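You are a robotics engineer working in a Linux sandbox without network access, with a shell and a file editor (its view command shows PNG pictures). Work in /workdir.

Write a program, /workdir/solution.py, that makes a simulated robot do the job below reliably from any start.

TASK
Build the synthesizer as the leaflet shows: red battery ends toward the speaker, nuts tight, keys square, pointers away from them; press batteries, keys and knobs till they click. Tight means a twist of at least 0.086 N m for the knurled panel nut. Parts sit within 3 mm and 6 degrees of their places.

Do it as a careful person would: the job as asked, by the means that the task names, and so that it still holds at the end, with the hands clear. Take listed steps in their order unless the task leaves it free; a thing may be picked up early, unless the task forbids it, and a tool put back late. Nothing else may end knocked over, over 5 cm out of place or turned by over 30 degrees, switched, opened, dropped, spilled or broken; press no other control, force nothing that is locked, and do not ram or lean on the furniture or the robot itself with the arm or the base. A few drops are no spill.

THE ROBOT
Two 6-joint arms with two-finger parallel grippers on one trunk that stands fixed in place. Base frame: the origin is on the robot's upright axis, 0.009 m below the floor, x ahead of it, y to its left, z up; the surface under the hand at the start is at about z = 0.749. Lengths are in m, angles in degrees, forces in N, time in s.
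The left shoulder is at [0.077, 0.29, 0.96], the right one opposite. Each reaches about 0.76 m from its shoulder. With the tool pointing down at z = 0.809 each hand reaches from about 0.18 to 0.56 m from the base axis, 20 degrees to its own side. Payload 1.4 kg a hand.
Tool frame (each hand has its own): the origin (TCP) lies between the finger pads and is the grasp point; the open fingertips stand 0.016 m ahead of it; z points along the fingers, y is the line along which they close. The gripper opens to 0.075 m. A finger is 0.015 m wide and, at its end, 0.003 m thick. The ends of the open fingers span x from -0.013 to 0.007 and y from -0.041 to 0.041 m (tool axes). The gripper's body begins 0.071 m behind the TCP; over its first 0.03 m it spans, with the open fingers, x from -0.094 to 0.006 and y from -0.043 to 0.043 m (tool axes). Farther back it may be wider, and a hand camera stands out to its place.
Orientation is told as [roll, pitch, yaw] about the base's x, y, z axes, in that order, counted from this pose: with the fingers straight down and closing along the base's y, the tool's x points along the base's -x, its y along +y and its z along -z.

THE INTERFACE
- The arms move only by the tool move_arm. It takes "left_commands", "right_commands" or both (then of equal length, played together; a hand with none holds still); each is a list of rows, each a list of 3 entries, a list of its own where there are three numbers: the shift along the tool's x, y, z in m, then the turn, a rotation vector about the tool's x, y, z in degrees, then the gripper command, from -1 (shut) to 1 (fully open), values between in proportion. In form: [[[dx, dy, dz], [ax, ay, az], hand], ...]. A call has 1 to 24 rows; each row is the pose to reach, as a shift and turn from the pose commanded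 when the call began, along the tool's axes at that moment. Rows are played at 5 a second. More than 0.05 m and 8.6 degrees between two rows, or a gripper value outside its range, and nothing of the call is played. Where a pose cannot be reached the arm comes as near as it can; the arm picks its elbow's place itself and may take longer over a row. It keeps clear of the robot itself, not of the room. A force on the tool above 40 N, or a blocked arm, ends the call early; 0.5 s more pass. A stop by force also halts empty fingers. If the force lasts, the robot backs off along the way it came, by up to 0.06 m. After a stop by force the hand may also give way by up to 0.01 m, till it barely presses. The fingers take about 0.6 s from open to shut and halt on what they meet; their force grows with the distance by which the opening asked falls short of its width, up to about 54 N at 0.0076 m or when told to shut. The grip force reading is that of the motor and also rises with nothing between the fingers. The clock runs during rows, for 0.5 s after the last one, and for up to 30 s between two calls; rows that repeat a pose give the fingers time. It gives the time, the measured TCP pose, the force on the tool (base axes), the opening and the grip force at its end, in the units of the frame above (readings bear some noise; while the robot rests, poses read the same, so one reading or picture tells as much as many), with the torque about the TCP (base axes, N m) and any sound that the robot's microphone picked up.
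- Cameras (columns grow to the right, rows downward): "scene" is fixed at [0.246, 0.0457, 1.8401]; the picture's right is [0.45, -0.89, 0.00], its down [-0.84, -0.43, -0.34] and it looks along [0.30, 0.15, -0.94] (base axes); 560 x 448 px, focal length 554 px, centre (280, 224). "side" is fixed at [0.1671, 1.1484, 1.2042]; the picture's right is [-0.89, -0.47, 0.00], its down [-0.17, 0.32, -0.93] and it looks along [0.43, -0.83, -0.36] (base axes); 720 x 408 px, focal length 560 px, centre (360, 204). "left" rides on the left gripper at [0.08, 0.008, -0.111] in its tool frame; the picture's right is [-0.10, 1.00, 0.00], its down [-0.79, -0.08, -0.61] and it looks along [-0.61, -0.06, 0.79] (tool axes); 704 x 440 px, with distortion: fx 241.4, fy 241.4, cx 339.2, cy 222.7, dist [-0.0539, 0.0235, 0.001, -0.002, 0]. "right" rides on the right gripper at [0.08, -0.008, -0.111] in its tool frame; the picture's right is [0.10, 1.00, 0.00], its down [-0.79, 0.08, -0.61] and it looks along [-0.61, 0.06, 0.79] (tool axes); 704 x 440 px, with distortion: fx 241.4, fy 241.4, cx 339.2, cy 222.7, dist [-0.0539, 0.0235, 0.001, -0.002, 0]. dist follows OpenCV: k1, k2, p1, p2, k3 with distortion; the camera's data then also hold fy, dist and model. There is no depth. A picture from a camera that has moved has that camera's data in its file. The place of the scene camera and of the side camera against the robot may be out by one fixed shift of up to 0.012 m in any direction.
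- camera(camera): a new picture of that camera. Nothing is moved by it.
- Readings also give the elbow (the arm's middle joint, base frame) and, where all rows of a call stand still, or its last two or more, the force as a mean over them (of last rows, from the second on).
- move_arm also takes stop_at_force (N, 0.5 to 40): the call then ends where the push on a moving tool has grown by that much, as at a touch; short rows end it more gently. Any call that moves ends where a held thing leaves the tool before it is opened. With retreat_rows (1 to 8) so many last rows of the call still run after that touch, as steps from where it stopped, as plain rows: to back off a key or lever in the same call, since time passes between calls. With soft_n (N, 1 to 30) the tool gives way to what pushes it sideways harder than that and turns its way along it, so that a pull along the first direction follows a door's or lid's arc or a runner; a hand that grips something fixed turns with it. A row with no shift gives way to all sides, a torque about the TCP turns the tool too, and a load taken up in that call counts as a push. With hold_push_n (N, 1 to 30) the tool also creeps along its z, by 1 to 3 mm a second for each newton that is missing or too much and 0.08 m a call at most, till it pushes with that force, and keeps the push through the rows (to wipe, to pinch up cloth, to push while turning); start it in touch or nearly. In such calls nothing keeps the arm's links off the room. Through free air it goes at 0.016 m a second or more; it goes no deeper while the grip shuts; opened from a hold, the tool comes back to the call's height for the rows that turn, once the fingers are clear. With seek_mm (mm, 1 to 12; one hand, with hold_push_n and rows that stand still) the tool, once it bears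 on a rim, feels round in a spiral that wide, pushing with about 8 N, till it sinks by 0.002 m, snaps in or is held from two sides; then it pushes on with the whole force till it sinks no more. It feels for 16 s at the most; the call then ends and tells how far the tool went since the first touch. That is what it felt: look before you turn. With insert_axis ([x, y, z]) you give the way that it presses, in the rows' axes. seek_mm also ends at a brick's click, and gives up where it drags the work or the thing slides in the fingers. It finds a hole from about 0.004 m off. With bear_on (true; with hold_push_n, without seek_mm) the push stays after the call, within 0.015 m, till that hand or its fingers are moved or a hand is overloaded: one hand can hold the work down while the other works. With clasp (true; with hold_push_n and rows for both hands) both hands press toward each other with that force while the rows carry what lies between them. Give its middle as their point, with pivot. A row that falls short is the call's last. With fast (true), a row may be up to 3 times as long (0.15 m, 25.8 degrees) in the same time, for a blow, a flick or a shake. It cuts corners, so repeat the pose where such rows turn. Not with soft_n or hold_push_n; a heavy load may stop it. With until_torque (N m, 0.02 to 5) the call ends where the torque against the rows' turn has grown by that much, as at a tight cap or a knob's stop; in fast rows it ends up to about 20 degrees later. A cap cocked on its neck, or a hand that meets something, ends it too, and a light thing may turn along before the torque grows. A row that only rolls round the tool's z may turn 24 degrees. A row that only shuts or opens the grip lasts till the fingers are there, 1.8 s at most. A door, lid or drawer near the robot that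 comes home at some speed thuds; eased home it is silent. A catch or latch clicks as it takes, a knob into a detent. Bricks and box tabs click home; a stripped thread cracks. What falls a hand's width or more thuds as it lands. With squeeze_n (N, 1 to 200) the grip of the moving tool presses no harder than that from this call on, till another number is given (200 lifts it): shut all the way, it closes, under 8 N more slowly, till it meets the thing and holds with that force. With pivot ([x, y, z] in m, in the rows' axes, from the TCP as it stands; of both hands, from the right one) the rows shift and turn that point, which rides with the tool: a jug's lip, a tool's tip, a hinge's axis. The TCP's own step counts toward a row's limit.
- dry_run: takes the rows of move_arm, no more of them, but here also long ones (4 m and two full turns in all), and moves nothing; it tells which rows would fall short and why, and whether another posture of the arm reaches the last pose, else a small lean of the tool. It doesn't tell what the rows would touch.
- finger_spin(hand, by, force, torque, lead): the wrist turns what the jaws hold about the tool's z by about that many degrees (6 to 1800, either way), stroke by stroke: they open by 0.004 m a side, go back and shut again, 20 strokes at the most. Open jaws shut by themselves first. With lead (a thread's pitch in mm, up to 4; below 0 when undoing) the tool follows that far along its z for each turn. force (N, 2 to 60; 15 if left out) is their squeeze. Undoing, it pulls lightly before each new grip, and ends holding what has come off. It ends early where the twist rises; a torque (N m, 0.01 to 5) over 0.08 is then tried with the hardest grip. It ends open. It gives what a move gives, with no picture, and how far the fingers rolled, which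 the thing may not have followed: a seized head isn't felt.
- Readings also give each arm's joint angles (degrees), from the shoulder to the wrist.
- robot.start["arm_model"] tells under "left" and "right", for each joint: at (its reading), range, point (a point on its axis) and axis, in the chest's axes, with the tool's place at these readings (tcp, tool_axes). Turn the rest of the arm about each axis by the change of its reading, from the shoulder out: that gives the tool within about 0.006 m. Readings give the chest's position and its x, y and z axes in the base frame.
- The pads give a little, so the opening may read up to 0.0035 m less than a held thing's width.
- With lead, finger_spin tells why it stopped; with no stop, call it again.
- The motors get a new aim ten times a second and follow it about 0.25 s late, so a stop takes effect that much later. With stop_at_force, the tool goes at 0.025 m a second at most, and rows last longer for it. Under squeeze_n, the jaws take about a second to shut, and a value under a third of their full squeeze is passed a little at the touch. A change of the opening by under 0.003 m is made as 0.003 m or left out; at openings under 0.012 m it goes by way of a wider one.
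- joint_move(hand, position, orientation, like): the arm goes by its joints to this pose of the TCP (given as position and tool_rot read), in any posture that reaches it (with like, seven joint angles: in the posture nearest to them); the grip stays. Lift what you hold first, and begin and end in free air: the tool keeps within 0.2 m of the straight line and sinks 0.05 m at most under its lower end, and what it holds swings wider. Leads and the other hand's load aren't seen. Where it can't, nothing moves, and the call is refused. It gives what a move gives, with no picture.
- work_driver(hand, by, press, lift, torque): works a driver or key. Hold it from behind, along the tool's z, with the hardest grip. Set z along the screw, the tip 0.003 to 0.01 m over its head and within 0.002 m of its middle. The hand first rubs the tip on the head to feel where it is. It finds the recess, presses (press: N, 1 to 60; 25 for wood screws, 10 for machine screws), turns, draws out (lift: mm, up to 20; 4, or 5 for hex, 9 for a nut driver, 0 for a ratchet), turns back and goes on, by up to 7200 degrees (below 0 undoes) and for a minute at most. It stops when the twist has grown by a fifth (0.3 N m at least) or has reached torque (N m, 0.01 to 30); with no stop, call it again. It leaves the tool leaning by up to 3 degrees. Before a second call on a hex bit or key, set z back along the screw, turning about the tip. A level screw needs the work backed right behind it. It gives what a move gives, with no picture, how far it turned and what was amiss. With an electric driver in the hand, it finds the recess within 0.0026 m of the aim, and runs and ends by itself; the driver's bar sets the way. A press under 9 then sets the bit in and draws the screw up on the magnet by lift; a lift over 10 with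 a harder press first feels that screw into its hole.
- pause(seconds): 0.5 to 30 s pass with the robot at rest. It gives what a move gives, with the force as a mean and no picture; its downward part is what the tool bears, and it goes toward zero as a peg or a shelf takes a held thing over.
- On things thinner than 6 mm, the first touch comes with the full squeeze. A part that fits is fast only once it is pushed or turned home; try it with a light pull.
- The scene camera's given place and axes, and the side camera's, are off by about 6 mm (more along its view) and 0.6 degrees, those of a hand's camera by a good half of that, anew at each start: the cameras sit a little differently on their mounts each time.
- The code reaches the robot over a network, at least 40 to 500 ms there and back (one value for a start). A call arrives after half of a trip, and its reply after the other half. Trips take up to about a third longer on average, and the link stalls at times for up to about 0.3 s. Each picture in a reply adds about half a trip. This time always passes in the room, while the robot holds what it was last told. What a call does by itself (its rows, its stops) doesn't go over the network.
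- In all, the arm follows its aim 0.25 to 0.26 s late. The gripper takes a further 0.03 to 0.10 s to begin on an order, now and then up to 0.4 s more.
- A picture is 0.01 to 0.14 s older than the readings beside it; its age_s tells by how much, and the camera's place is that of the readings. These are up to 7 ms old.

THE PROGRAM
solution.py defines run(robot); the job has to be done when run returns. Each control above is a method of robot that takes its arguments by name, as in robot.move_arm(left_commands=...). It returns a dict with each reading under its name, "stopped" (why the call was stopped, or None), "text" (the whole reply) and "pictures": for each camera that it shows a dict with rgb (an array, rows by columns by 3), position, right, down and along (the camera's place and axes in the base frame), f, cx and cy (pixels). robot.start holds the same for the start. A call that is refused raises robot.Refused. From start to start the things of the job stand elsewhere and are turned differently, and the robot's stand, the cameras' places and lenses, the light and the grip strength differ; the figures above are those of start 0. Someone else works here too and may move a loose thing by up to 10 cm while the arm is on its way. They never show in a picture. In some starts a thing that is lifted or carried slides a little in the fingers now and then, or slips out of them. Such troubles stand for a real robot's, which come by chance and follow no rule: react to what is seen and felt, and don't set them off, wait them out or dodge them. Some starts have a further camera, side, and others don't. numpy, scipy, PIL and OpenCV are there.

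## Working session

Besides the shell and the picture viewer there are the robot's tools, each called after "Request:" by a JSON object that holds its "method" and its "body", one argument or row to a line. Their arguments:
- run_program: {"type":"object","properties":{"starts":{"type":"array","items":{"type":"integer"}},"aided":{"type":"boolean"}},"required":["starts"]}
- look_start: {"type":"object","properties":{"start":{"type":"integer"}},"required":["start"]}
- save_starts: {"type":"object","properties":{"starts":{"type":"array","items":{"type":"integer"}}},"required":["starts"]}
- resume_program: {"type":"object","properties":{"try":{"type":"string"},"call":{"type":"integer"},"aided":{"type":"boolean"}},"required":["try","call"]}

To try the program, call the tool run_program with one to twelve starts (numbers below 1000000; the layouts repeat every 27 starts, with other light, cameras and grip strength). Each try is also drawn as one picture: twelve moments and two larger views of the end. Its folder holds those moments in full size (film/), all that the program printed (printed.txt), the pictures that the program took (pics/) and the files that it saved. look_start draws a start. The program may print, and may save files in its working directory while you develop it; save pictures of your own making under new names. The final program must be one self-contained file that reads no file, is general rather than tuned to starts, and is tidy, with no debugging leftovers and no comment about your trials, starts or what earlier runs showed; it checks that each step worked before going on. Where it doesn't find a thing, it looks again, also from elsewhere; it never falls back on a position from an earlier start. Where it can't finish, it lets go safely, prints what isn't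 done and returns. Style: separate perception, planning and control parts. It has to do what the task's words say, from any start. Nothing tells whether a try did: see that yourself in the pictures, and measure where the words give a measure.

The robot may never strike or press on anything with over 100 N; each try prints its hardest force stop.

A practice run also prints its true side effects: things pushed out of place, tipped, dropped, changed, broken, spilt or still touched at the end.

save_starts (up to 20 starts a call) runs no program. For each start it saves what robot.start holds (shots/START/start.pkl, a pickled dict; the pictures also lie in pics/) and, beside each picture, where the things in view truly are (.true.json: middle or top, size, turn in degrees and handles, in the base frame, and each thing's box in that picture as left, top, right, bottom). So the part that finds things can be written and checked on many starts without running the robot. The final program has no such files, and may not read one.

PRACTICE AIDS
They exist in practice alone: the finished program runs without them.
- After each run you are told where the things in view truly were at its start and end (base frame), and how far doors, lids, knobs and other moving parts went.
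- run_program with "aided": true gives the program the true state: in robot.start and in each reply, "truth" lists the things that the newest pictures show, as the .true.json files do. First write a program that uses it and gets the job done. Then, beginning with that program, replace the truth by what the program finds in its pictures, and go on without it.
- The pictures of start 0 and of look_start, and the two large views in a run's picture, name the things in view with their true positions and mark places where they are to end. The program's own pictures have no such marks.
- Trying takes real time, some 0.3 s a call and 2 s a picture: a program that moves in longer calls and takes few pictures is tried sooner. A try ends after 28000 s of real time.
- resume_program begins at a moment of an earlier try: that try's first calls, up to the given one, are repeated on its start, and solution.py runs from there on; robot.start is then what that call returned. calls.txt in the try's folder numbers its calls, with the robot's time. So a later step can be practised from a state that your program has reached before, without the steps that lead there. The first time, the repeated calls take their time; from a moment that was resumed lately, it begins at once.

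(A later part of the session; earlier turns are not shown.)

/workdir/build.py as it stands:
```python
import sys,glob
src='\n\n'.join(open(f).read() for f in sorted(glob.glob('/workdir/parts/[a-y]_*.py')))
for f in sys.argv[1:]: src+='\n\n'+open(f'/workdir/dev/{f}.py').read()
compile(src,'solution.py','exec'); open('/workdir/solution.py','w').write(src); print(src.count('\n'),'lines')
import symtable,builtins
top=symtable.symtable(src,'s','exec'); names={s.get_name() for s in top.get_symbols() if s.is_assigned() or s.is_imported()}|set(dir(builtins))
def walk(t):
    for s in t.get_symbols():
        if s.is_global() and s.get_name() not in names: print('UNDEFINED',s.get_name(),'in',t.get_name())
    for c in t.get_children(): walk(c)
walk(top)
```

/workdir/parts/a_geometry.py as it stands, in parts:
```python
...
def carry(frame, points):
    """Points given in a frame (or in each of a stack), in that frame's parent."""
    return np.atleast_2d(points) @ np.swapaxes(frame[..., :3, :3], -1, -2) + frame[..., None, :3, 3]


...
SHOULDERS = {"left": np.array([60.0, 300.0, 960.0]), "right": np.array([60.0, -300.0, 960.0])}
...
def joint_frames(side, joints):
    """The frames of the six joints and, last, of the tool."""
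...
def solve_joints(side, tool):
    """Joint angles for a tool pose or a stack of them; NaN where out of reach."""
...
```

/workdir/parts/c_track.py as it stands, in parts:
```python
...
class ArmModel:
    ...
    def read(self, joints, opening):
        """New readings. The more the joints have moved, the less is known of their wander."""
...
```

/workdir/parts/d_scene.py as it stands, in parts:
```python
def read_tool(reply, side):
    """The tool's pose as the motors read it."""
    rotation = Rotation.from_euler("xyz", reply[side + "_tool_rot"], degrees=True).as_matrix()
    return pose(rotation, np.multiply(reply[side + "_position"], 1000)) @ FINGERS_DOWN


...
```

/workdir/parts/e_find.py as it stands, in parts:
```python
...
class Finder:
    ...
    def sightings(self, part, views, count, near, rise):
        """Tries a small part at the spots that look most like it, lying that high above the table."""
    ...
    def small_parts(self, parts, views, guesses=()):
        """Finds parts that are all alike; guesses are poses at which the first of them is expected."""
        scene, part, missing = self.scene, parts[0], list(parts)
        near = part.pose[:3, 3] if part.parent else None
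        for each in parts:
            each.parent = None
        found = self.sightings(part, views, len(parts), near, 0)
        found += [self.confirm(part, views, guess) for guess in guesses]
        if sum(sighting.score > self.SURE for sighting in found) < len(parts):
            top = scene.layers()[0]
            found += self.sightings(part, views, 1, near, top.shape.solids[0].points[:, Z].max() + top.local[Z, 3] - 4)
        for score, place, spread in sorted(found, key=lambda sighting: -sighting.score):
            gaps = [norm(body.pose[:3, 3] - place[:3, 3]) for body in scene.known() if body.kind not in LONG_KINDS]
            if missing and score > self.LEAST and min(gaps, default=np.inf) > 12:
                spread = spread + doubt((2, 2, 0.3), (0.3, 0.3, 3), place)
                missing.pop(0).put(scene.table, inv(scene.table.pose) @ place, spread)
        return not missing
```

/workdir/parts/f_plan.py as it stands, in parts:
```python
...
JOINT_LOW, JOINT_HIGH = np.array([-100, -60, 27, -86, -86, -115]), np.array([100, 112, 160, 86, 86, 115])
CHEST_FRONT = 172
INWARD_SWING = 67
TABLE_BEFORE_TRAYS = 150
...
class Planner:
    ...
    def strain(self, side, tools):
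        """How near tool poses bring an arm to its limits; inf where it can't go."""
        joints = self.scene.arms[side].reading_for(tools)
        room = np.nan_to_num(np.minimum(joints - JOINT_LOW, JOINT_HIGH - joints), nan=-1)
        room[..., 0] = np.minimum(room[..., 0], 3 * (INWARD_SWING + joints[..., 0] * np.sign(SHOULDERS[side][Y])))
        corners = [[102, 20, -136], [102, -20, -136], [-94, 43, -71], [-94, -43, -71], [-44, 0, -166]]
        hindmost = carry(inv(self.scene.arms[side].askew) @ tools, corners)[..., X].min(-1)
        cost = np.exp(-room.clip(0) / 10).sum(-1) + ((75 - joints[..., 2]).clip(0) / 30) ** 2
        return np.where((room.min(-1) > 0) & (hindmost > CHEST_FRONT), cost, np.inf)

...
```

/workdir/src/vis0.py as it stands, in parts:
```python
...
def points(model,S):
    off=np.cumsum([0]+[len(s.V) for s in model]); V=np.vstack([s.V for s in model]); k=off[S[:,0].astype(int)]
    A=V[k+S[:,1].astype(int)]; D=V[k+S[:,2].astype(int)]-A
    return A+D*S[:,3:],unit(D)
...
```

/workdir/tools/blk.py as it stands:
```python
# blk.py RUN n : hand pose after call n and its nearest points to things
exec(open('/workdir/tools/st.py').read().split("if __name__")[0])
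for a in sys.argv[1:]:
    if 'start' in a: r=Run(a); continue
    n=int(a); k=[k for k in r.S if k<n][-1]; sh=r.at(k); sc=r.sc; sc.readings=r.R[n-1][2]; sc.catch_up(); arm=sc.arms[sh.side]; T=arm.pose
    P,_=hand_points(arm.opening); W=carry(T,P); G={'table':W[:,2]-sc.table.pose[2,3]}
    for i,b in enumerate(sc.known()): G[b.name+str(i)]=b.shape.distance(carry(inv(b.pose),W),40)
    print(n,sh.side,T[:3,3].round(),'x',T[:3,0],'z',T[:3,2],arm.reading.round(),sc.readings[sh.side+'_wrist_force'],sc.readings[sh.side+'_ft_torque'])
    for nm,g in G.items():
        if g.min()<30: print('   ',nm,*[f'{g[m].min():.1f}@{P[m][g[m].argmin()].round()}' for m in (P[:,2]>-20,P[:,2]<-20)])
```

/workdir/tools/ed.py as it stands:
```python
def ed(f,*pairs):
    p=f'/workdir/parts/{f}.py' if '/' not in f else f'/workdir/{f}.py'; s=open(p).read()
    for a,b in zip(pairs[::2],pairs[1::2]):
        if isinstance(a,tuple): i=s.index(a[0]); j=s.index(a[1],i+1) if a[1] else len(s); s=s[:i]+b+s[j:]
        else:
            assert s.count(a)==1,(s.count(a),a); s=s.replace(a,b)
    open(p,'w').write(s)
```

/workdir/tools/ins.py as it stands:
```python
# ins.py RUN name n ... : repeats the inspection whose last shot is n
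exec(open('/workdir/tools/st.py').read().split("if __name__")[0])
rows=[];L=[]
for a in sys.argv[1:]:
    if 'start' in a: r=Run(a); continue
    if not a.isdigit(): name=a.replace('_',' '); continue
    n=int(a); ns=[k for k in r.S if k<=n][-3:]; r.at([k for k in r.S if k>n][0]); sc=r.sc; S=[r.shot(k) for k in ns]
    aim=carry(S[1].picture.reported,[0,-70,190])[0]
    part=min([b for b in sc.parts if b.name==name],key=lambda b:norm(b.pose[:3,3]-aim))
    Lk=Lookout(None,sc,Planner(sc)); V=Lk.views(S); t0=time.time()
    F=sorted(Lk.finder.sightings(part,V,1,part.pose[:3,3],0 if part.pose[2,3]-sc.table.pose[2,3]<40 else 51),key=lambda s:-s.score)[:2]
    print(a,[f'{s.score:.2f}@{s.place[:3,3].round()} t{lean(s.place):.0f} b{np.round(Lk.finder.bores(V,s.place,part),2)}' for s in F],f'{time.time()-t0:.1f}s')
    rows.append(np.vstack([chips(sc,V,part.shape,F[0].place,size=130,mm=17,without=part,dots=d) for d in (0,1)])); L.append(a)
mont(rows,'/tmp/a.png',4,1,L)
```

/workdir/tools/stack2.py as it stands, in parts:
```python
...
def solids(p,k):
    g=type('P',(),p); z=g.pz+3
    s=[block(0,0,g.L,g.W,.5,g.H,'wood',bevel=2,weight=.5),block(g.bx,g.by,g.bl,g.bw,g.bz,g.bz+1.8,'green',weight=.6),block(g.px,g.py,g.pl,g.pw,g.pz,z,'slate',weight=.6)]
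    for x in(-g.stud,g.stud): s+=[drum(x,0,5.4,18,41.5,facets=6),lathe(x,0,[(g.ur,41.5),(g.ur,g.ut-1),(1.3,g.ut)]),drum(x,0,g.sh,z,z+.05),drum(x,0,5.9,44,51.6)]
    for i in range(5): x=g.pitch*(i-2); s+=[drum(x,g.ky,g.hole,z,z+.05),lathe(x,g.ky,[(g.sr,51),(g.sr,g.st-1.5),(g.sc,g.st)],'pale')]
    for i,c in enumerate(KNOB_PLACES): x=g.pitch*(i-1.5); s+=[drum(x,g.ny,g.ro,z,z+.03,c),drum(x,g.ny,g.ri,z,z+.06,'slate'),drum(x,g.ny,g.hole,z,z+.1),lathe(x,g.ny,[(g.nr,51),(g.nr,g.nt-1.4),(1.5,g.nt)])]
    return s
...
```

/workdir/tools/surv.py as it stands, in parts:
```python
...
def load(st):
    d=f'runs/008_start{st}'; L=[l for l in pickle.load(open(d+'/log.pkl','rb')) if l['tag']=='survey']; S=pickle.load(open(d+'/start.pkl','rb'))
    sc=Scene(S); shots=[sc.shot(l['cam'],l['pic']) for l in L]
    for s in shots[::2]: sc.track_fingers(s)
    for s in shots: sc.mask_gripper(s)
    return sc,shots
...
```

```bash
cd /workdir && python tools/ins.py 018_start22 nut 525 541 018_start1 nut 394; grep -a -B3 -A6 "# 455" runs/018_start12/log.txt | cut -c1-200; python tools/blk.py 018_start12 455; python tools/blk.py 017_start5 297 305 804 1320 1456; python tools/blk.py 017_start13 755 777 908 944 1341
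```

```text
525 ['0.82@[ 436. -320.  750.] t0 b[1.44 0.  ]', '0.20@[ 392. -306.  752.] t90 b[ 0.  -0.1]'] 3.9s
541 ['0.80@[ 436. -320.  750.] t0 b[1.4 0. ]', '0.20@[ 445. -316.  753.] t90 b[0.16 0.  ]'] 4.2s
394 ['0.48@[345. 215. 811.] t90 b[0.28 0.  ]', '0.42@[350. 214. 811.] t90 b[ 0.   -0.02]'] 3.8s
   inspect  nut in table [ 221.7 -239.3    6.7] [-0.2 -0.   0.1][true d [0.7 6.7 4.2] yaw -179.2 tilt 0]
   sits False [253.7   9.4 -54.5   0.1   0.1 108.2] [true d [0.7 6.7 4.2] yaw -179.2 tilt 0]
> pick nut Move(0.6 right w18 t0 x0 final to [293.   4. 814.] -78) #454 t1099
  # 455 move_arm 1104.2  ["right hand out of reach, approached as far as the arm can: row 6 (row 6: the arm would meet the robot's body; short by 0.011 m and 0.0 degrees)"]
     see #456 nut 0.53/0.71
   ease 8 [ 1.3  1.  11.1] 
   ease 8 [-0.   0.5  8.4] 
   ease 8 [0.  0.2 6.2] 
     see #460 nut 0.50/0.71
   ease 8 [0.4 0.6 5.1] 
455 right [ 223. -236.  820.] x [-0.26 -0.96 -0.02] z [ 0.01  0.02 -1.  ] [ 28.  -1. 147.  35.   0. -46.] [0.3, -1.1, 0.5] [0.0, 0.02, 0.03]
297 right [212.  64. 855.] x [-0.28 -0.96  0.01] z [-0.01 -0.01 -1.  ] [69. 41. 76. 61. -0. -3.] [-0.4, -1.7, -0.2] [0.02, 0.02, 0.03]
305 left [203.  38. 779.] x [-0.3   0.96  0.01] z [-0.01  0.01 -1.  ] [-63.  31. 114.  34.   2.  10.] [-0.4, -0.9, 0.6] [0.0, -0.01, -0.01]
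    table 17.4@[-5. 17. 14.] 52.5@[-36.  23. -21.]
    circuit board6 37.2@[-9. 21. -6.] 29.0@[  6.  34. -40.]
    front panel7 37.4@[-9. 21. -6.] 26.8@[  6.  38. -50.]
    nut9 6.0@[ -5. -15.  14.] 39.7@[-36.  23. -21.]
804 right [279. 154. 823.] x [ 0.96 -0.21  0.17] z [ 0.16 -0.03 -0.99] [ 73.  56.  58.  62.   9. -92.] [0.9, 1.9, 4.2] [-0.04, 0.05, -0.01]
    plinth2 27.8@[-5. 10. 14.] 40.0@[  5.  10. -21.]
    battery3 23.1@[-5. 10. 14.] 40.0@[  5.  10. -21.]
    speaker5 21.3@[-5. 10. 14.] 40.0@[  5.  10. -21.]
    circuit board6 4.8@[ 6. -8. 12.] 24.5@[-36. -10. -21.]
    front panel7 5.5@[-5. -8. 14.] 35.4@[-36. -10. -21.]
    yellow knob11 14.9@[ -9. -14.  -6.] 23.4@[-36. -16. -21.]
    green knob12 0.6@[-5.  8. 14.] 22.0@[-15.  18. -21.]
1320 right [298. 162. 819.] x [-0.82 -0.41 -0.4 ] z [ 0.35  0.19 -0.92] [65. 51. 67. 40. 14. 39.] [-0.4, -0.6, 9.3] [0.0, -0.06, 0.03]
    plinth2 23.8@[ 6.  9. 14.] 40.0@[  5.  10. -21.]
    battery3 26.9@[ 6. 11. 14.] 40.0@[  5.  10. -21.]
    speaker5 17.2@[  6. -11.  14.] 40.0@[  5.  10. -21.]
    circuit board6 4.2@[-5.  9. 14.] 30.9@[  5.  10. -21.]
    front panel7 1.5@[  6. -11.  14.] 34.0@[  5. -20. -21.]
    blue knob13 10.5@[-17. -12.   0.] 27.2@[-15. -19. -21.]
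    key14 -0.3@[ 6. -9. 14.] 22.9@[  5.  10. -21.]
    key16 18.9@[-12.  16. -13.] 20.4@[  5.  20. -21.]
1456 right [298. 167. 831.] x [-0.68 -0.37 -0.63] z [ 0.54  0.32 -0.78] [68. 41. 88. 16. 22. 36.] [-1.0, -0.1, 3.4] [-0.05, 0.08, -0.02]
    speaker5 29.6@[  6. -11.  14.] 40.0@[  5.  10. -21.]
    circuit board6 5.8@[ 6. -9. 14.] 38.8@[  5. -10. -21.]
    front panel7 13.7@[  6. -11.  14.] 40.0@[  5.  10. -21.]
    blue knob12 15.3@[ -9. -11.   9.] 39.5@[-15. -19. -21.]
    key13 -0.4@[-5. -9. 14.] 19.3@[  5. -10. -21.]
    key15 16.8@[-6. 13.  0.] 22.6@[  5.  20. -21.]
755 right [298.   5. 792.] x [ 0.66 -0.38  0.64] z [ 0.57 -0.31 -0.76] [ 72.  50.  95.  42.  38. -75.] [-0.6, -1.7, 0.8] [-0.01, 0.03, -0.03]
    front panel7 40.0@[ 6. 15. 14.] 25.5@[-40. -43. -71.]
    green knob12 17.3@[-5. 17. 14.] 37.9@[-15.  25. -21.]
777 left [299.  -2. 783.] x [0.65 0.41 0.64] z [ 0.52  0.37 -0.77] [-73.  52.  93.  45. -38.  72.] [0.1, 1.2, 0.8] [0.0, 0.0, -0.02]
    table 23.0@[-5. 16. 14.] 30.0@[-36.  22. -21.]
    green knob12 7.3@[-5. 16. 14.] 29.6@[-15.  25. -21.]
908 left [299. -60. 785.] x [0.63 0.44 0.64] z [ 0.52  0.38 -0.77] [-75.  64.  68.  60. -37.  66.] [0.2, -0.4, -0.4] [0.01, 0.0, 0.0]
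    table 25.3@[-5. 17. 14.] 32.3@[-36.  23. -21.]
    green knob12 28.5@[  6. -18.  14.] 40.0@[  5.  16. -21.]
    blue knob13 9.9@[-5. 17. 14.] 31.2@[-15.  25. -21.]
944 right [301. -53. 789.] x [ 0.7  -0.34  0.63] z [ 0.57 -0.25 -0.78] [ 69.  40. 118.  23.  37. -85.] [-0.2, -1.1, 1.1] [0.01, 0.04, 0.0]
    table 29.4@[-5. 17. 14.] 37.3@[-36.  22. -21.]
    green knob12 20.9@[-23. -19.  -6.] 24.8@[-36. -22. -21.]
    blue knob13 14.0@[-5. 17. 14.] 35.1@[-15.  25. -21.]
1341 right [281. 187. 816.] x [ 0.98 -0.03  0.21] z [ 0.21  0.04 -0.98] [  73.   61.   52.   58.   10. -107.] [0.5, 0.0, 11.0] [0.02, -0.07, 0.01]
    plinth2 23.8@[-5. -9. 14.] 40.0@[  5.  10. -21.]
    battery3 26.6@[  6. -12.  12.] 40.0@[  5.  10. -21.]
    speaker5 17.2@[-5. 11. 14.] 40.0@[  5.  10. -21.]
    circuit board6 3.7@[ 6. -9.  9.] 27.5@[  5. -10. -21.]
    front panel7 0.6@[-5. 11. 14.] 28.5@[-36.  16. -21.]
    key15 -0.3@[ 6.  9. 14.] 19.4@[-15. -19. -21.]
    key16 14.7@[ 6.  9. 14.] 24.2@[  5.  10. -21.]
```

```bash
cd /workdir && cat tools/replay.py | head -40; cat > /tmp/body.py <<'E'
exec(open('/workdir/tools/st.py').read().split("if __name__")[0])
import glob
OK=[];BAD=[]
for d in sorted(glob.glob('/workdir/runs/01[78]*')):
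    f=open(d+'/replies.pkl','rb'); pickle.load(f); n=0
    while 1:
        try: name,kw,r=pickle.load(f); n+=1
        except Exception: break
        if name!='move_arm' or isinstance(r,str): continue
        side='left' if 'left_commands' in kw else 'right'
        j=solve_joints(side,read_tool(r,side))
        (BAD if "robot's body" in r['text'] else OK).append((side,j,d[-12:],n))
pickle.dump((OK,BAD),open('/tmp/body.pkl','wb'))
E
python /tmp/body.py; cat > /tmp/b2.py <<'E'
exec(open('/workdir/tools/st.py').read().split("if __name__")[0])
OK,BAD=pickle.load(open('/tmp/body.pkl','rb'))
def pts(side,j):
    F=joint_frames(side,j); P=np.vstack([F[[2,3,4,6],:3,3],carry(F[6],[[102,0,-136]])]); P[:,1]*=-np.sign(SHOULDERS[side][1]); return P
last=None
for s,j,d,n in BAD:
    if last!=(d,n//15): print(d,n,j.round(),*pts(s,j).round().astype(int))
    last=(d,n//15)
print()
A=[(pts(s,j),j,d,n) for s,j,d,n in OK]
for k in (0,1,2):
  for lo in range(-200,100,40):
    c=[a for a in A if lo<=a[0][k,1]<lo+40]
    if c: a=min(c,key=lambda a:a[0][k,0]); print(k,lo,a[2],a[3],a[1].round(),*a[0].round().astype(int))
E
python /tmp/b2.py
```

```text
exec(open('/workdir/tools/lib.py').read())
def records(run):
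    f=open(f'/workdir/runs/{run}/replies.pkl','rb'); S=pickle.load(f); R=[]
    try:
        while 1: R.append(pickle.load(f))
    except Exception: pass
    return S,R
def decode(r): return {**r,'pictures':{c:{**p,'rgb':cv2.imdecode(p['rgb'],1)} for c,p in r['pictures'].items()}}
class End(BaseException): pass
class Fake:
    class Refused(Exception): pass
    def __init__(s,run,upto=10**9): s.start,s.R=records(run); s.R=s.R[:upto]; s.n=0; s.last=s.start
    def __getattr__(s,name):
        def call(**kw):
            while name=='camera' and s.n<len(s.R) and s.R[s.n][0]!='camera': s.n+=1
            if s.n>=len(s.R): raise End
            if name!='camera' and s.R[s.n][0]=='camera': return s.last
            r=s.R[s.n][2]; s.n+=1
            if isinstance(r,str): raise s.Refused(r)
            if name!='camera': s.last=r
            return decode(r)
        return call
def dev(*names):
    for n in names: exec(compile(open(f'/workdir/dev/{n}.py').read(),n,'exec'),globals())
def replay(run,upto=10**9):
    os.chdir(f'/workdir/runs/{run}')
    try: main(Fake(run,upto))
    except End: pass
    finally: os.chdir('/workdir')
/017_start13 755 [ 72.  50.  95.  42.  38. -75.] [ 127  -88 1129] [184  92 962] [181  83 888] [303  19 786] [296  16 955]
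/017_start13 777 [-73.  52.  93.  45. -38.  72.] [ 129  -81 1121] [185  99 954] [181  86 881] [300  15 779] [293  15 949]
/017_start13 781 [-73.  52.  93.  45. -38.  72.] [ 129  -81 1121] [185  99 954] [181  86 881] [300  15 779] [293  15 949]
/017_start13 908 [-75.  64.  68.  60. -37.  66.] [ 128  -52 1076] [186 162 955] [182 147 883] [299  73 780] [290  70 950]
/017_start13 944 [ 69.  40. 118.  23.  37. -85.] [ 128 -124 1163] [182  14 959] [182  14 885] [307 -39 780] [303 -46 950]
/017_start13 945 [ 69.  40. 118.  23.  37. -85.] [ 128 -124 1163] [182  14 959] [182  14 885] [307 -39 780] [303 -46 950]
/017_start13 1341 [  73.   61.   52.   58.   10. -107.] [ 135  -59 1086] [ 209  178 1043] [212 189 970] [289 203 817] [361 186 970]
s/017_start5 297 [69. 41. 76. 61. -0. -3.] [ 131 -119 1158] [ 220  110 1099] [ 221  112 1025] [208  77 857] [175 -25 989]
s/017_start5 305 [-63.  31. 114.  34.   2.  10.] [ 131 -159 1185] [ 216    9 1017] [217  10 943] [201 -27 776] [ 173 -128  910]
s/017_start5 804 [ 73.  56.  58.  62.   9. -92.] [ 131  -71 1106] [ 204  166 1060] [205 171 986] [276 162 829] [349 133 980]
s/017_start5 1320 [65. 51. 67. 40. 14. 39.] [ 156  -96 1126] [ 260  125 1064] [271 150 996] [296 174 827] [161 107 906]
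s/017_start5 1456 [68. 41. 88. 16. 22. 36.] [ 132 -122 1160] [ 218   91 1055] [234 131 995] [295 177 841] [149  99 877]
s/018_start1 348 [  64.   33.  138.  -10.   35. -113.] [ 131 -153 1182] [173 -66 949] [184 -44 879] [323 -50 778] [315 -65 947]
/018_start12 455 [ 28.  -1. 147.  35.   0. -46.] [  74 -293 1224] [ 238 -204 1055] [ 237 -205  981] [ 223 -248  815] [ 197 -345  952]

0 -200 s/017_start5 1463 [69. 25. 89.  2. 27. 35.] [ 108 -177 1199] [ 198   54 1153] [ 222  116 1120] [ 318  215 1017] [168 143 984]
0 -160 s/017_start5 1462 [68. 30. 89. -2. 27. 35.] [ 116 -158 1188] [ 205   68 1120] [ 229  129 1086] [325 226 981] [174 155 950]
0 -120 s/017_start5 809 [ 74.  47.  54.  64.  17. -93.] [ 117  -96 1141] [ 184  147 1153] [ 190  166 1081] [287 181 940] [ 334  131 1096]
0 -80 /017_start13 1337 [  75.   63.   50.   59.   19. -106.] [ 124  -53 1080] [ 186  188 1039] [189 198 965] [289 205 826] [336 197 989]
1 -200 s/017_start5 1021 [-39.  -5. 144.  42. -10.  29.] [  57 -302 1223] [ 218 -173 1077] [ 217 -173 1003] [ 215 -237  844] [ 165 -312  988]
1 -160 /018_start22 1093 [ 44.   5. 136.  17.  -8. -13.] [  90 -271 1223] [ 235 -129 1073] [ 256 -109 1005] [266 -82 835] [ 192 -211  917]
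1 -120 /018_start12 1033 [ 53.   5. 131.  22.  -7. -16.] [  85 -268 1223] [ 214  -98 1089] [ 231  -76 1020] [239 -51 850] [ 188 -190  935]
1 -80 s/018_start1 349 [  64.   33.  138.  -10.   35. -113.] [ 131 -153 1182] [173 -65 949] [184 -43 880] [323 -50 778] [315 -65 947]
1 -40 s/018_start2 836 [ 54.  20. 113.  37. -22. -62.] [ 125 -211 1208] [ 255  -32 1086] [ 263  -21 1013] [247   2 843] [ 318 -129  925]
1 0 /017_start13 951 [ 69.  38. 118.  26.  37. -85.] [ 126 -131 1169] [182  14 971] [182  12 897] [306 -42 791] [303 -46 961]
1 40 s/017_start5 1463 [69. 25. 89.  2. 27. 35.] [ 108 -177 1199] [ 198   54 1153] [ 222  116 1120] [ 318  215 1017] [168 143 984]
1 80 /017_start13 762 [ 73.  49.  95.  46.  38. -75.] [ 126  -89 1131] [184  93 967] [180  81 894] [300  12 793] [295  16 963]
2 -200 s/017_start5 1021 [-39.  -5. 144.  42. -10.  29.] [  57 -302 1223] [ 218 -173 1077] [ 217 -173 1003] [ 215 -237  844] [ 165 -312  988]
2 -160 s/017_start8 276 [-35.   5. 130.  49.   1. -35.] [  95 -276 1223] [ 273 -153 1093] [ 270 -155 1019] [ 215 -158  856] [ 122 -156  998]
2 -120 s/018_start0 128 [-47.   4. 119.  53.  -0.  -0.] [  87 -271 1223] [ 249  -97 1138] [ 251  -93 1065] [ 228 -118  896] [ 153 -199 1026]
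2 -80 s/018_start1 351 [  64.   14.  135.   12.   34. -114.] [  96 -226 1216] [ 173  -66 1037] [184 -44 967] [322 -51 865] [ 316  -64 1035]
2 -40 s/018_start1 346 [  64.   29.  135.   -2.   35. -110.] [ 124 -168 1192] [178 -55 972] [188 -34 902] [325 -45 799] [319 -63 968]
2 0 /017_start13 951 [ 69.  38. 118.  26.  37. -85.] [ 126 -131 1169] [182  14 971] [182  12 897] [306 -42 791] [303 -46 961]
2 40 /017_start13 934 [ 66.  59.  86.  58.  35. -52.] [ 161  -75 1095] [238  98 928] [226  72 860] [311 -43 764] [301 -34 933]
2 80 /017_start13 762 [ 73.  49.  95.  46.  38. -75.] [ 126  -89 1131] [184  93 967] [180  81 894] [300  12 793] [295  16 963]
```

```bash
cd /workdir && python - <<'E'
exec(open('tools/ed.py').read())
ed('f_plan','''        corners = [[102, 20, -136], [102, -20, -136], [-94, 43, -71], [-94, -43, -71], [-44, 0, -166]]
        hindmost = carry(inv(self.scene.arms[side].askew) @ tools, corners)[..., X].min(-1)
''','''        hindmost = (carry(inv(self.scene.arms[side].askew) @ tools, OUTERMOST[:, :3])[..., X] - OUTERMOST[:, 3]).min(-1)
''','''CHEST_FRONT = 172
''','''# Corners of camera and gripper, and the wrist, as balls in the tool's frame: x, y, z, radius.
OUTERMOST = np.array([[102, 20, -136, 0], [102, -20, -136, 0], [-94, 43, -71, 0], [-94, -43, -71, 0], [-44, 0, -166, 28]])
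CHEST_FRONT = 172
''')
ed('e_find','''            found += self.sightings(part, views, 1, near, top.shape.solids[0].points[:, Z].max() + top.local[Z, 3] - 4)
''','''            rise = top.shape.solids[0].points[:, Z].max() + top.local[Z, 3] - 4
            # The bare stems there look much like nuts.
            found += [sighting._replace(score=sighting.score - 0.2 * (part.kind == "nut"))
                      for sighting in self.sightings(part, views, 1, near, rise)]
''')
E
python build.py log job; rm -rf runs/016* runs/017*; df -h /workdir | tail -1
```

```text
2194 lines
/dev/vda        252G  3.0G   79G   4% /
```

Request:
{"method": "run_program", "body": {
  "starts": [27,28,33,36,47,49,30,38],
  "aided": true
}}

```text
start 27: the program ran to its end; ended at 2411 s after 924 calls; force stops 0; side effects: none; picture: runs/019_start27/film.png
truly, at the start (base frame, m): synthesizer plinth middle [0.487, 0.237, 0.782], turned 44.0 degrees; speaker middle [0.47, 0.462, 0.767], turned -3.0 degrees; circuit board middle [0.67, 0.607, 0.776], turned 97.0 degrees; front panel middle [0.611, -0.097, 0.769], turned -98.0 degrees; battery middle [0.419, 0.572, 0.756], turned -27.0 degrees; battery middle [0.529, 0.625, 0.767], turned 77.0 degrees; knurled panel nut middle [0.439, 0.051, 0.764], turned -71.0 degrees; knurled panel nut middle [0.516, 0.058, 0.756], turned 105.0 degrees; key cap middle [0.541, -0.069, 0.764], turned 7.0 degrees; key cap middle [0.536, -0.102, 0.764], turned -100.0 degrees; key cap middle [0.405, 0.077, 0.756], turned -139.0 degrees; key cap middle [0.554, -0.032, 0.764], turned 61.0 degrees; key cap middle [0.564, 0.047, 0.761], turned -159.0 degrees; red knob middle [0.327, -0.02, 0.757], turned 86.0 degrees; yellow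 knob middle [0.41, -0.142, 0.765], turned 109.0 degrees; green knob middle [0.508, -0.137, 0.765], turned -87.0 degrees
truly, at the end (base frame, m): synthesizer plinth middle [0.336, 0.149, 0.782], turned -106.0 degrees; speaker middle [0.318, 0.084, 0.777], turned -95.0 degrees; circuit board middle [0.336, 0.149, 0.803], turned -106.0 degrees; front panel middle [0.336, 0.15, 0.802], turned -106.0 degrees; battery middle [0.338, 0.157, 0.778], turned -106.0 degrees; battery middle [0.355, 0.216, 0.778], turned -106.0 degrees; knurled panel nut middle [0.304, 0.036, 0.81], turned -124.0 degrees; knurled panel nut middle [0.368, 0.263, 0.81], turned 0.0 degrees; key cap middle [0.312, 0.114, 0.812], turned 75.0 degrees; key cap middle [0.301, 0.076, 0.812], turned -16.0 degrees; key cap middle [0.345, 0.229, 0.812], turned 164.0 degrees; key cap middle [0.323, 0.152, 0.812], turned 75.0 degrees; key cap middle [0.334, 0.191, 0.812], turned -106.0 degrees; red knob middle [0.365, 0.203, 0.813], turned -105.0 degrees; yellow knob middle [0.354, 0.164, 0.813], turned -106.0 degrees; green knob middle [0.343, 0.126, 0.813], turned -106.0 degrees

start 28: the program ran to its end; ended at 2908 s after 1061 calls; force stops 0; side effects: none; picture: runs/019_start28/film.png
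truly, at the start (base frame, m): synthesizer plinth middle [0.47, 0.173, 0.775], turned -15.0 degrees; speaker middle [0.555, 0.404, 0.76], turned 165.0 degrees; circuit board middle [0.675, 0.399, 0.768], turned -111.0 degrees; front panel middle [0.574, -0.118, 0.762], turned -101.0 degrees; battery middle [0.544, 0.566, 0.757], turned 64.0 degrees; battery middle [0.457, 0.389, 0.757], turned -177.0 degrees; knurled panel nut middle [0.35, -0.159, 0.757], turned -2.0 degrees; knurled panel nut middle [0.336, -0.047, 0.75], turned 86.0 degrees; key cap middle [0.522, -0.093, 0.757], turned 119.0 degrees; key cap middle [0.402, 0.059, 0.752], turned 64.0 degrees; key cap middle [0.528, -0.043, 0.757], turned 105.0 degrees; key cap middle [0.486, -0.152, 0.757], turned -101.0 degrees; key cap middle [0.476, -0.201, 0.757], turned -101.0 degrees; red knob middle [0.503, 0.049, 0.751], turned 175.0 degrees; yellow knob middle [0.269, -0.11, 0.75], turned -107.0 degrees; green knob middle [0.468, -0.06, 0.758], turned -65.0 degrees
truly, at the end (base frame, m): synthesizer plinth middle [0.338, 0.24, 0.775], turned -90.0 degrees; speaker middle [0.339, 0.173, 0.77], turned 27.0 degrees; circuit board middle [0.338, 0.241, 0.796], turned -90.0 degrees; front panel middle [0.338, 0.241, 0.795], turned -90.0 degrees; battery middle [0.338, 0.31, 0.772], turned -90.0 degrees; battery middle [0.338, 0.248, 0.772], turned -90.0 degrees; knurled panel nut middle [0.338, 0.122, 0.803], turned 118.0 degrees; knurled panel nut middle [0.338, 0.358, 0.803], turned 84.0 degrees; key cap middle [0.324, 0.241, 0.806], turned -180.0 degrees; key cap middle [0.324, 0.321, 0.807], turned -178.0 degrees; key cap middle [0.324, 0.281, 0.806], turned -90.0 degrees; key cap middle [0.305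, 0.003, 0.749], turned -179.0 degrees; key cap middle [0.476, -0.201, 0.757], turned -101.0 degrees; red knob middle [0.351, 0.301, 0.806], turned -89.0 degrees; yellow knob middle [0.351, 0.261, 0.806], turned -89.0 degrees; green knob middle [0.351, 0.221, 0.806], turned -90.0 degrees
CRASH

start 33: the program ran to its end; ended at 2410 s after 1051 calls; force stops 1, the hardest at 40 N; side effects: none; picture: runs/019_start33/film.png
truly, at the start (base frame, m): synthesizer plinth middle [0.48, 0.292, 0.768], turned 66.0 degrees; speaker middle [0.262, 0.473, 0.745], turned -27.0 degrees; circuit board middle [0.543, 0.682, 0.763], turned -84.0 degrees; front panel middle [0.659, 0.027, 0.755], turned -83.0 degrees; battery middle [0.301, 0.526, 0.742], turned -37.0 degrees; battery middle [0.463, 0.485, 0.75], turned 132.0 degrees; knurled panel nut middle [0.407, 0.059, 0.743], turned 96.0 degrees; knurled panel nut middle [0.498, -0.043, 0.75], turned -179.0 degrees; key cap middle [0.567, 0.116, 0.75], turned -83.0 degrees; key cap middle [0.573, 0.066, 0.75], turned -83.0 degrees; key cap middle [0.579, 0.017, 0.75], turned -83.0 degrees; key cap middle [0.586, -0.033, 0.75], turned -83.0 degrees; key cap middle [0.592, -0.082, 0.75], turned -83.0 degrees; red knob middle [0.366, -0.073, 0.743], turned -134.0 degrees; yellow knob middle [0.534, -0.108, 0.751], turned 41.0 degrees; green knob middle [0.506, 0.044, 0.751], turned 147.0 degrees
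truly, at the end (base frame, m): synthesizer plinth middle [0.325, 0.272, 0.768], turned -90.0 degrees; speaker middle [0.324, 0.204, 0.763], turned -106.0 degrees; circuit board middle [0.325, 0.273, 0.789], turned -90.0 degrees; front panel middle [0.325, 0.273, 0.788], turned -90.0 degrees; battery middle [0.326, 0.342, 0.765], turned -91.0 degrees; battery middle [0.325, 0.28, 0.764], turned -90.0 degrees; knurled panel nut middle [0.326, 0.39, 0.796], turned 27.0 degrees; knurled panel nut middle [0.324, 0.154, 0.796], turned -172.0 degrees; key cap middle [0.311, 0.353, 0.798], turned 0.0 degrees; key cap middle [0.311, 0.313, 0.798], turned -90.0 degrees; key cap middle [0.311, 0.273, 0.798], turned 179.0 degrees; key cap middle [0.311, 0.233, 0.798], turned 0.0 degrees; key cap middle [0.311, 0.193, 0.798], turned 91.0 degrees; red knob middle [0.338, 0.333, 0.799], turned -90.0 degrees; yellow knob middle [0.338, 0.293, 0.799], turned -91.0 degrees; green knob middle [0.338, 0.253, 0.799], turned -91.0 degrees

start 36: the program ran to its end; ended at 2906 s after 1092 calls; force stops 1, the hardest at 40 N; side effects: sy cap3 is still touched; picture: runs/019_start36/film.png
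truly, at the start (base frame, m): synthesizer plinth middle [0.383, 0.135, 0.769], turned 154.0 degrees; speaker middle [0.401, 0.417, 0.746], turned 10.0 degrees; circuit board middle [0.662, 0.419, 0.761], turned -112.0 degrees; front panel middle [0.634, -0.188, 0.755], turned -93.0 degrees; battery middle [0.382, 0.301, 0.743], turned 140.0 degrees; battery middle [0.436, 0.51, 0.751], turned 13.0 degrees; knurled panel nut middle [0.527, -0.109, 0.75], turned 116.0 degrees; knurled panel nut middle [0.34, -0.147, 0.742], turned -1.0 degrees; key cap middle [0.395, -0.033, 0.742], turned 46.0 degrees; key cap middle [0.466, -0.036, 0.742], turned -159.0 degrees; key cap middle [0.554, -0.162, 0.75], turned 70.0 degrees; key cap middle [0.568, -0.059, 0.75], turned -17.0 degrees; key cap middle [0.539, -0.329, 0.745], turned -19.0 degrees; red knob middle [0.321, -0.045, 0.744], turned 80.0 degrees; yellow knob middle [0.453, -0.274, 0.752], turned 151.0 degrees; green knob middle [0.499, -0.325, 0.744], turned -80.0 degrees
truly, at the end (base frame, m): synthesizer plinth middle [0.347, 0.163, 0.769], turned -89.0 degrees; speaker middle [0.348, 0.095, 0.764], turned 27.0 degrees; circuit board middle [0.347, 0.163, 0.79], turned -89.0 degrees; front panel middle [0.346, 0.163, 0.789], turned -89.0 degrees; battery middle [0.346, 0.233, 0.765], turned -90.0 degrees; battery middle [0.347, 0.171, 0.765], turned -89.0 degrees; knurled panel nut middle [0.346, 0.281, 0.797], turned 180.0 degrees; knurled panel nut middle [0.348, 0.045, 0.797], turned -69.0 degrees; key cap middle [0.332, 0.243, 0.799], turned 1.0 degrees; key cap middle [0.332, 0.203, 0.799], turned -179.0 degrees; key cap middle [0.334, 0.123, 0.814], turned 91.0 degrees; key cap middle [0.333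, 0.163, 0.799], turned 90.0 degrees; key cap middle [0.539, -0.329, 0.745], turned -19.0 degrees; red knob middle [0.359, 0.223, 0.799], turned -87.0 degrees; yellow knob middle [0.36, 0.183, 0.799], turned -90.0 degrees; green knob middle [0.36, 0.143, 0.799], turned -90.0 degrees
CRASH

start 47: the program ran to its end; ended at 2098 s after 936 calls; force stops 0; side effects: none; picture: runs/019_start47/film.png
truly, at the start (base frame, m): synthesizer plinth middle [0.384, 0.247, 0.768], turned -157.0 degrees; speaker middle [0.507, 0.469, 0.753], turned -111.0 degrees; circuit board middle [0.608, 0.439, 0.755], turned -87.0 degrees; front panel middle [0.649, 0.006, 0.754], turned -87.0 degrees; battery middle [0.373, 0.689, 0.742], turned -174.0 degrees; battery middle [0.335, 0.459, 0.742], turned -81.0 degrees; knurled panel nut middle [0.485, -0.072, 0.749], turned 55.0 degrees; knurled panel nut middle [0.418, -0.008, 0.749], turned -103.0 degrees; key cap middle [0.565, 0.102, 0.749], turned -87.0 degrees; key cap middle [0.581, 0.063, 0.749], turned -131.0 degrees; key cap middle [0.57, 0.002, 0.749], turned -87.0 degrees; key cap middle [0.572, -0.048, 0.749], turned -87.0 degrees; key cap middle [0.588, -0.084, 0.749], turned 40.0 degrees; red knob middle [0.347, 0.01, 0.743], turned 30.0 degrees; yellow knob middle [0.502, 0.017, 0.751], turned -121.0 degrees; green knob middle [0.33, 0.109, 0.743], turned -113.0 degrees
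truly, at the end (base frame, m): synthesizer plinth middle [0.306, 0.279, 0.768], turned -90.0 degrees; speaker middle [0.307, 0.211, 0.763], turned 118.0 degrees; circuit board middle [0.306, 0.279, 0.789], turned -90.0 degrees; front panel middle [0.305, 0.28, 0.788], turned -90.0 degrees; battery middle [0.306, 0.349, 0.764], turned -90.0 degrees; battery middle [0.306, 0.287, 0.764], turned -90.0 degrees; knurled panel nut middle [0.306, 0.161, 0.796], turned 60.0 degrees; knurled panel nut middle [0.306, 0.397, 0.796], turned 173.0 degrees; key cap middle [0.292, 0.359, 0.798], turned -179.0 degrees; key cap middle [0.292, 0.319, 0.798], turned -180.0 degrees; key cap middle [0.292, 0.279, 0.798], turned 0.0 degrees; key cap middle [0.292, 0.239, 0.798], turned 0.0 degrees; key cap middle [0.292, 0.199, 0.798], turned 89.0 degrees; red knob middle [0.319, 0.339, 0.798], turned -89.0 degrees; yellow knob middle [0.319, 0.299, 0.798], turned -89.0 degrees; green knob middle [0.319, 0.259, 0.798], turned -89.0 degrees

start 49: the program ran to its end; ended at 789 s after 339 calls; force stops 0; side effects: none; picture: runs/019_start49/film.png
truly, at the start (base frame, m): synthesizer plinth middle [0.495, 0.123, 0.764], turned -4.0 degrees; speaker middle [0.621, 0.51, 0.745], turned 134.0 degrees; circuit board middle [0.74, 0.313, 0.761], turned -117.0 degrees; front panel middle [0.65, -0.243, 0.751], turned -105.0 degrees; battery middle [0.535, 0.284, 0.746], turned -53.0 degrees; battery middle [0.694, 0.388, 0.746], turned -151.0 degrees; knurled panel nut middle [0.442, -0.315, 0.746], turned -78.0 degrees; knurled panel nut middle [0.356, -0.111, 0.738], turned 34.0 degrees; key cap middle [0.602, -0.08, 0.738], turned 157.0 degrees; key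 cap middle [0.619, -0.15, 0.746], turned 113.0 degrees; key cap middle [0.572, -0.222, 0.746], turned -105.0 degrees; key cap middle [0.56, -0.27, 0.746], turned -105.0 degrees; key cap middle [0.547, -0.319, 0.746], turned -105.0 degrees; red knob middle [0.418, -0.236, 0.747], turned 13.0 degrees; yellow knob middle [0.455, -0.255, 0.747], turned -67.0 degrees; green knob middle [0.438, -0.185, 0.747], turned 71.0 degrees
truly, at the end (base frame, m): synthesizer plinth middle [0.397, 0.099, 0.764], turned -106.0 degrees; speaker middle [0.379, 0.033, 0.759], turned -65.0 degrees; circuit board middle [0.784, 0.305, 0.757], turned -138.0 degrees; front panel middle [0.65, -0.243, 0.751], turned -105.0 degrees; battery middle [0.399, 0.106, 0.76], turned -106.0 degrees; battery middle [0.416, 0.166, 0.76], turned -106.0 degrees; knurled panel nut middle [0.442, -0.315, 0.746], turned -78.0 degrees; knurled panel nut middle [0.356, -0.111, 0.738], turned 34.0 degrees; key cap middle [0.602, -0.08, 0.738], turned 157.0 degrees; key cap middle [0.619, -0.15, 0.746], turned 113.0 degrees; key cap middle [0.572, -0.222, 0.746], turned -105.0 degrees; key cap middle [0.56, -0.27, 0.746], turned -105.0 degrees; key cap middle [0.547, -0.319, 0.746], turned -105.0 degrees; red knob middle [0.418, -0.236, 0.747], turned 13.0 degrees; yellow knob middle [0.455, -0.255, 0.747], turned -67.0 degrees; green knob middle [0.438, -0.185, 0.747], turned 71.0 degrees
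Stopped: the circuit board can't be brought home. Not done: circuit board, front panel, nut, nut, red knob, yellow knob, green knob, blue knob, key, key, key, key, key

start 30: the program ran to its end; ended at 2738 s after 1096 calls; force stops 1, the hardest at 40 N; side effects: none; picture: runs/019_start30/film.png
truly, at the start (base frame, m): synthesizer plinth middle [0.406, 0.155, 0.778], turned 175.0 degrees; speaker middle [0.62, 0.508, 0.763], turned -149.0 degrees; circuit board middle [0.649, 0.374, 0.775], turned -110.0 degrees; front panel middle [0.597, -0.189, 0.764], turned -99.0 degrees; battery middle [0.469, 0.409, 0.76], turned -177.0 degrees; battery middle [0.548, 0.354, 0.76], turned 109.0 degrees; knurled panel nut middle [0.446, -0.045, 0.759], turned 77.0 degrees; knurled panel nut middle [0.417, -0.077, 0.759], turned 141.0 degrees; key cap middle [0.571, -0.044, 0.755], turned -31.0 degrees; key cap middle [0.526, -0.127, 0.759], turned -99.0 degrees; key cap middle [0.549, -0.093, 0.759], turned 57.0 degrees; key cap middle [0.51, -0.226, 0.759], turned -99.0 degrees; key cap middle [0.541, -0.19, 0.759], turned 10.0 degrees; red knob middle [0.332, -0.007, 0.753], turned 69.0 degrees; yellow knob middle [0.311, -0.065, 0.753], turned 114.0 degrees; green knob middle [0.348, -0.165, 0.753], turned 2.0 degrees
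truly, at the end (base frame, m): synthesizer plinth middle [0.349, 0.173, 0.778], turned -91.0 degrees; speaker middle [0.349, 0.105, 0.773], turned 70.0 degrees; circuit board middle [0.349, 0.173, 0.799], turned -91.0 degrees; front panel middle [0.349, 0.173, 0.798], turned -91.0 degrees; battery middle [0.35, 0.243, 0.775], turned -91.0 degrees; battery middle [0.349, 0.181, 0.774], turned -91.0 degrees; knurled panel nut middle [0.351, 0.291, 0.806], turned 6.0 degrees; knurled panel nut middle [0.348, 0.055, 0.806], turned 23.0 degrees; key cap middle [0.334, 0.093, 0.808], turned -1.0 degrees; key cap middle [0.335, 0.173, 0.808], turned -1.0 degrees; key cap middle [0.335, 0.213, 0.808], turned 89.0 degrees; key cap middle [0.334, 0.133, 0.808], turned 89.0 degrees; key cap middle [0.336, 0.253, 0.808], turned 0.0 degrees; red knob middle [0.363, 0.233, 0.808], turned -88.0 degrees; yellow knob middle [0.362, 0.193, 0.808], turned -90.0 degrees; green knob middle [0.362, 0.153, 0.808], turned -92.0 degrees

start 38: the program ran to its end; ended at 2429 s after 964 calls; force stops 0; side effects: none; picture: runs/019_start38/film.png
truly, at the start (base frame, m): synthesizer plinth middle [0.377, 0.167, 0.776], turned 160.0 degrees; speaker middle [0.322, 0.529, 0.753], turned 94.0 degrees; circuit board middle [0.602, 0.441, 0.767], turned -88.0 degrees; front panel middle [0.622, -0.075, 0.762], turned -85.0 degrees; battery middle [0.336, 0.421, 0.75], turned 52.0 degrees; battery middle [0.479, 0.584, 0.758], turned -68.0 degrees; knurled panel nut middle [0.479, 0.035, 0.757], turned 109.0 degrees; knurled panel nut middle [0.37, 0.043, 0.749], turned 100.0 degrees; key cap middle [0.536, 0.034, 0.757], turned -67.0 degrees; key cap middle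 [0.538, -0.033, 0.757], turned -85.0 degrees; key cap middle [0.542, -0.082, 0.757], turned -85.0 degrees; key cap middle [0.547, -0.132, 0.757], turned -85.0 degrees; key cap middle [0.551, -0.182, 0.757], turned -85.0 degrees; red knob middle [0.514, -0.197, 0.759], turned -4.0 degrees; yellow knob middle [0.406, -0.06, 0.759], turned -176.0 degrees; green knob middle [0.368, -0.1, 0.752], turned -80.0 degrees
truly, at the end (base frame, m): synthesizer plinth middle [0.292, 0.052, 0.776], turned -90.0 degrees; speaker middle [0.293, -0.016, 0.771], turned 106.0 degrees; circuit board middle [0.292, 0.052, 0.797], turned -90.0 degrees; front panel middle [0.292, 0.052, 0.796], turned -90.0 degrees; battery middle [0.292, 0.06, 0.772], turned -90.0 degrees; battery middle [0.292, 0.122, 0.772], turned -90.0 degrees; knurled panel nut middle [0.293, -0.066, 0.804], turned 52.0 degrees; knurled panel nut middle [0.292, 0.17, 0.804], turned 125.0 degrees; key cap middle [0.278, 0.132, 0.806], turned 0.0 degrees; key cap middle [0.278, 0.092, 0.806], turned 1.0 degrees; key cap middle [0.278, 0.052, 0.806], turned 0.0 degrees; key cap middle [0.279, 0.012, 0.806], turned 90.0 degrees; key cap middle [0.279, -0.028, 0.806], turned 91.0 degrees; red knob middle [0.305, 0.112, 0.806], turned -89.0 degrees; yellow knob middle [0.305, 0.072, 0.806], turned -88.0 degrees; green knob middle [0.305, 0.032, 0.806], turned -90.0 degrees
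```

```bash
cd /workdir && rm -rf runs/0*/pics; for s in 27 28 33 36 47 49 30 38; do echo "== $s $(tail -1 runs/019_start$s/log.txt)"; grep -a '^!!\|^> survey' runs/019_start$s/log.txt | cut -c1-170; done
```

```text
== 27 mem 341 cpu 128 calls 924 time 2410.9
> survey #2 t4
> survey #120 t297
!! pick Setback the fingers don't get down #691
== 28 mem 323 cpu 102 calls 1061 time 2907.9
> survey #2 t3
!! fit Setback the battery doesn't go onto its seat #155
!! pick Setback the fingers don't get down #754
!! fit Setback stopped in row 1 (left hand): the held thing left the tool; the commanded pose is now the measured one #941
== 33 mem 312 cpu 118 calls 1051 time 2409.6
> survey #2 t3
!! pick Setback the fingers don't get down #176
!! pick Setback the fingers don't get down #255
!! pick Setback out of reach #266
!! lay Setback stopped in row 10 (right hand): the force on the tool passed its limit at 40 N (the readings are from after the stop); the commanded pose is now the measur
== 36 mem 329 cpu 117 calls 1092 time 2905.7
> survey #2 t4
!! fit Setback the circuit board doesn't go onto its seat #225
!! pick Setback the fingers don't get down #318
!! pick Setback stopped in row 4 (right hand): the force on the tool passed its limit at 40 N (the readings are from after the stop); the commanded pose is now the measur
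!! pick Setback the fingers don't get down #952
== 47 mem 342 cpu 102 calls 936 time 2097.6
> survey #2 t4
!! pick Setback the battery isn't where it was #125
== 49 mem 275 cpu 66 calls 339 time 788.6
> survey #2 t4
!! pick Setback the fingers don't get down #212
!! pick Setback the fingers don't get down #228
!! pick Setback the fingers don't get down #246
!! pick Setback the fingers don't get down #262
!! pick Setback the fingers don't get down #280
!! pick Setback the circuit board isn't well between the fingers #297
!! pick Setback the circuit board isn't well between the fingers #316
!! pick Setback the fingers don't get down #334
!! install Lost the circuit board can't be brought home #336
== 30 mem 323 cpu 132 calls 1096 time 2737.5
> survey #2 t3
!! pick Setback the fingers don't get down #263
!! lay Setback stopped in row 8 (right hand): the force on the tool passed its limit at 40 N (the readings are from after the stop); the commanded pose is now the measure
!! pick Setback stopped in row 2 (right hand): the held thing left the tool; the commanded pose is now the measured one #902
> survey #948 t2419
!! pick Setback the fingers don't get down #1006
!! pick Setback the fingers don't get down #1022
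!! pick Setback the fingers don't get down #1038
== 38 mem 327 cpu 107 calls 964 time 2429.0
> survey #2 t4
!! pick Setback stopped in row 3 (left hand): the held thing left the tool; the commanded pose is now the measured one #204
!! pick Setback the fingers don't get down #674
```

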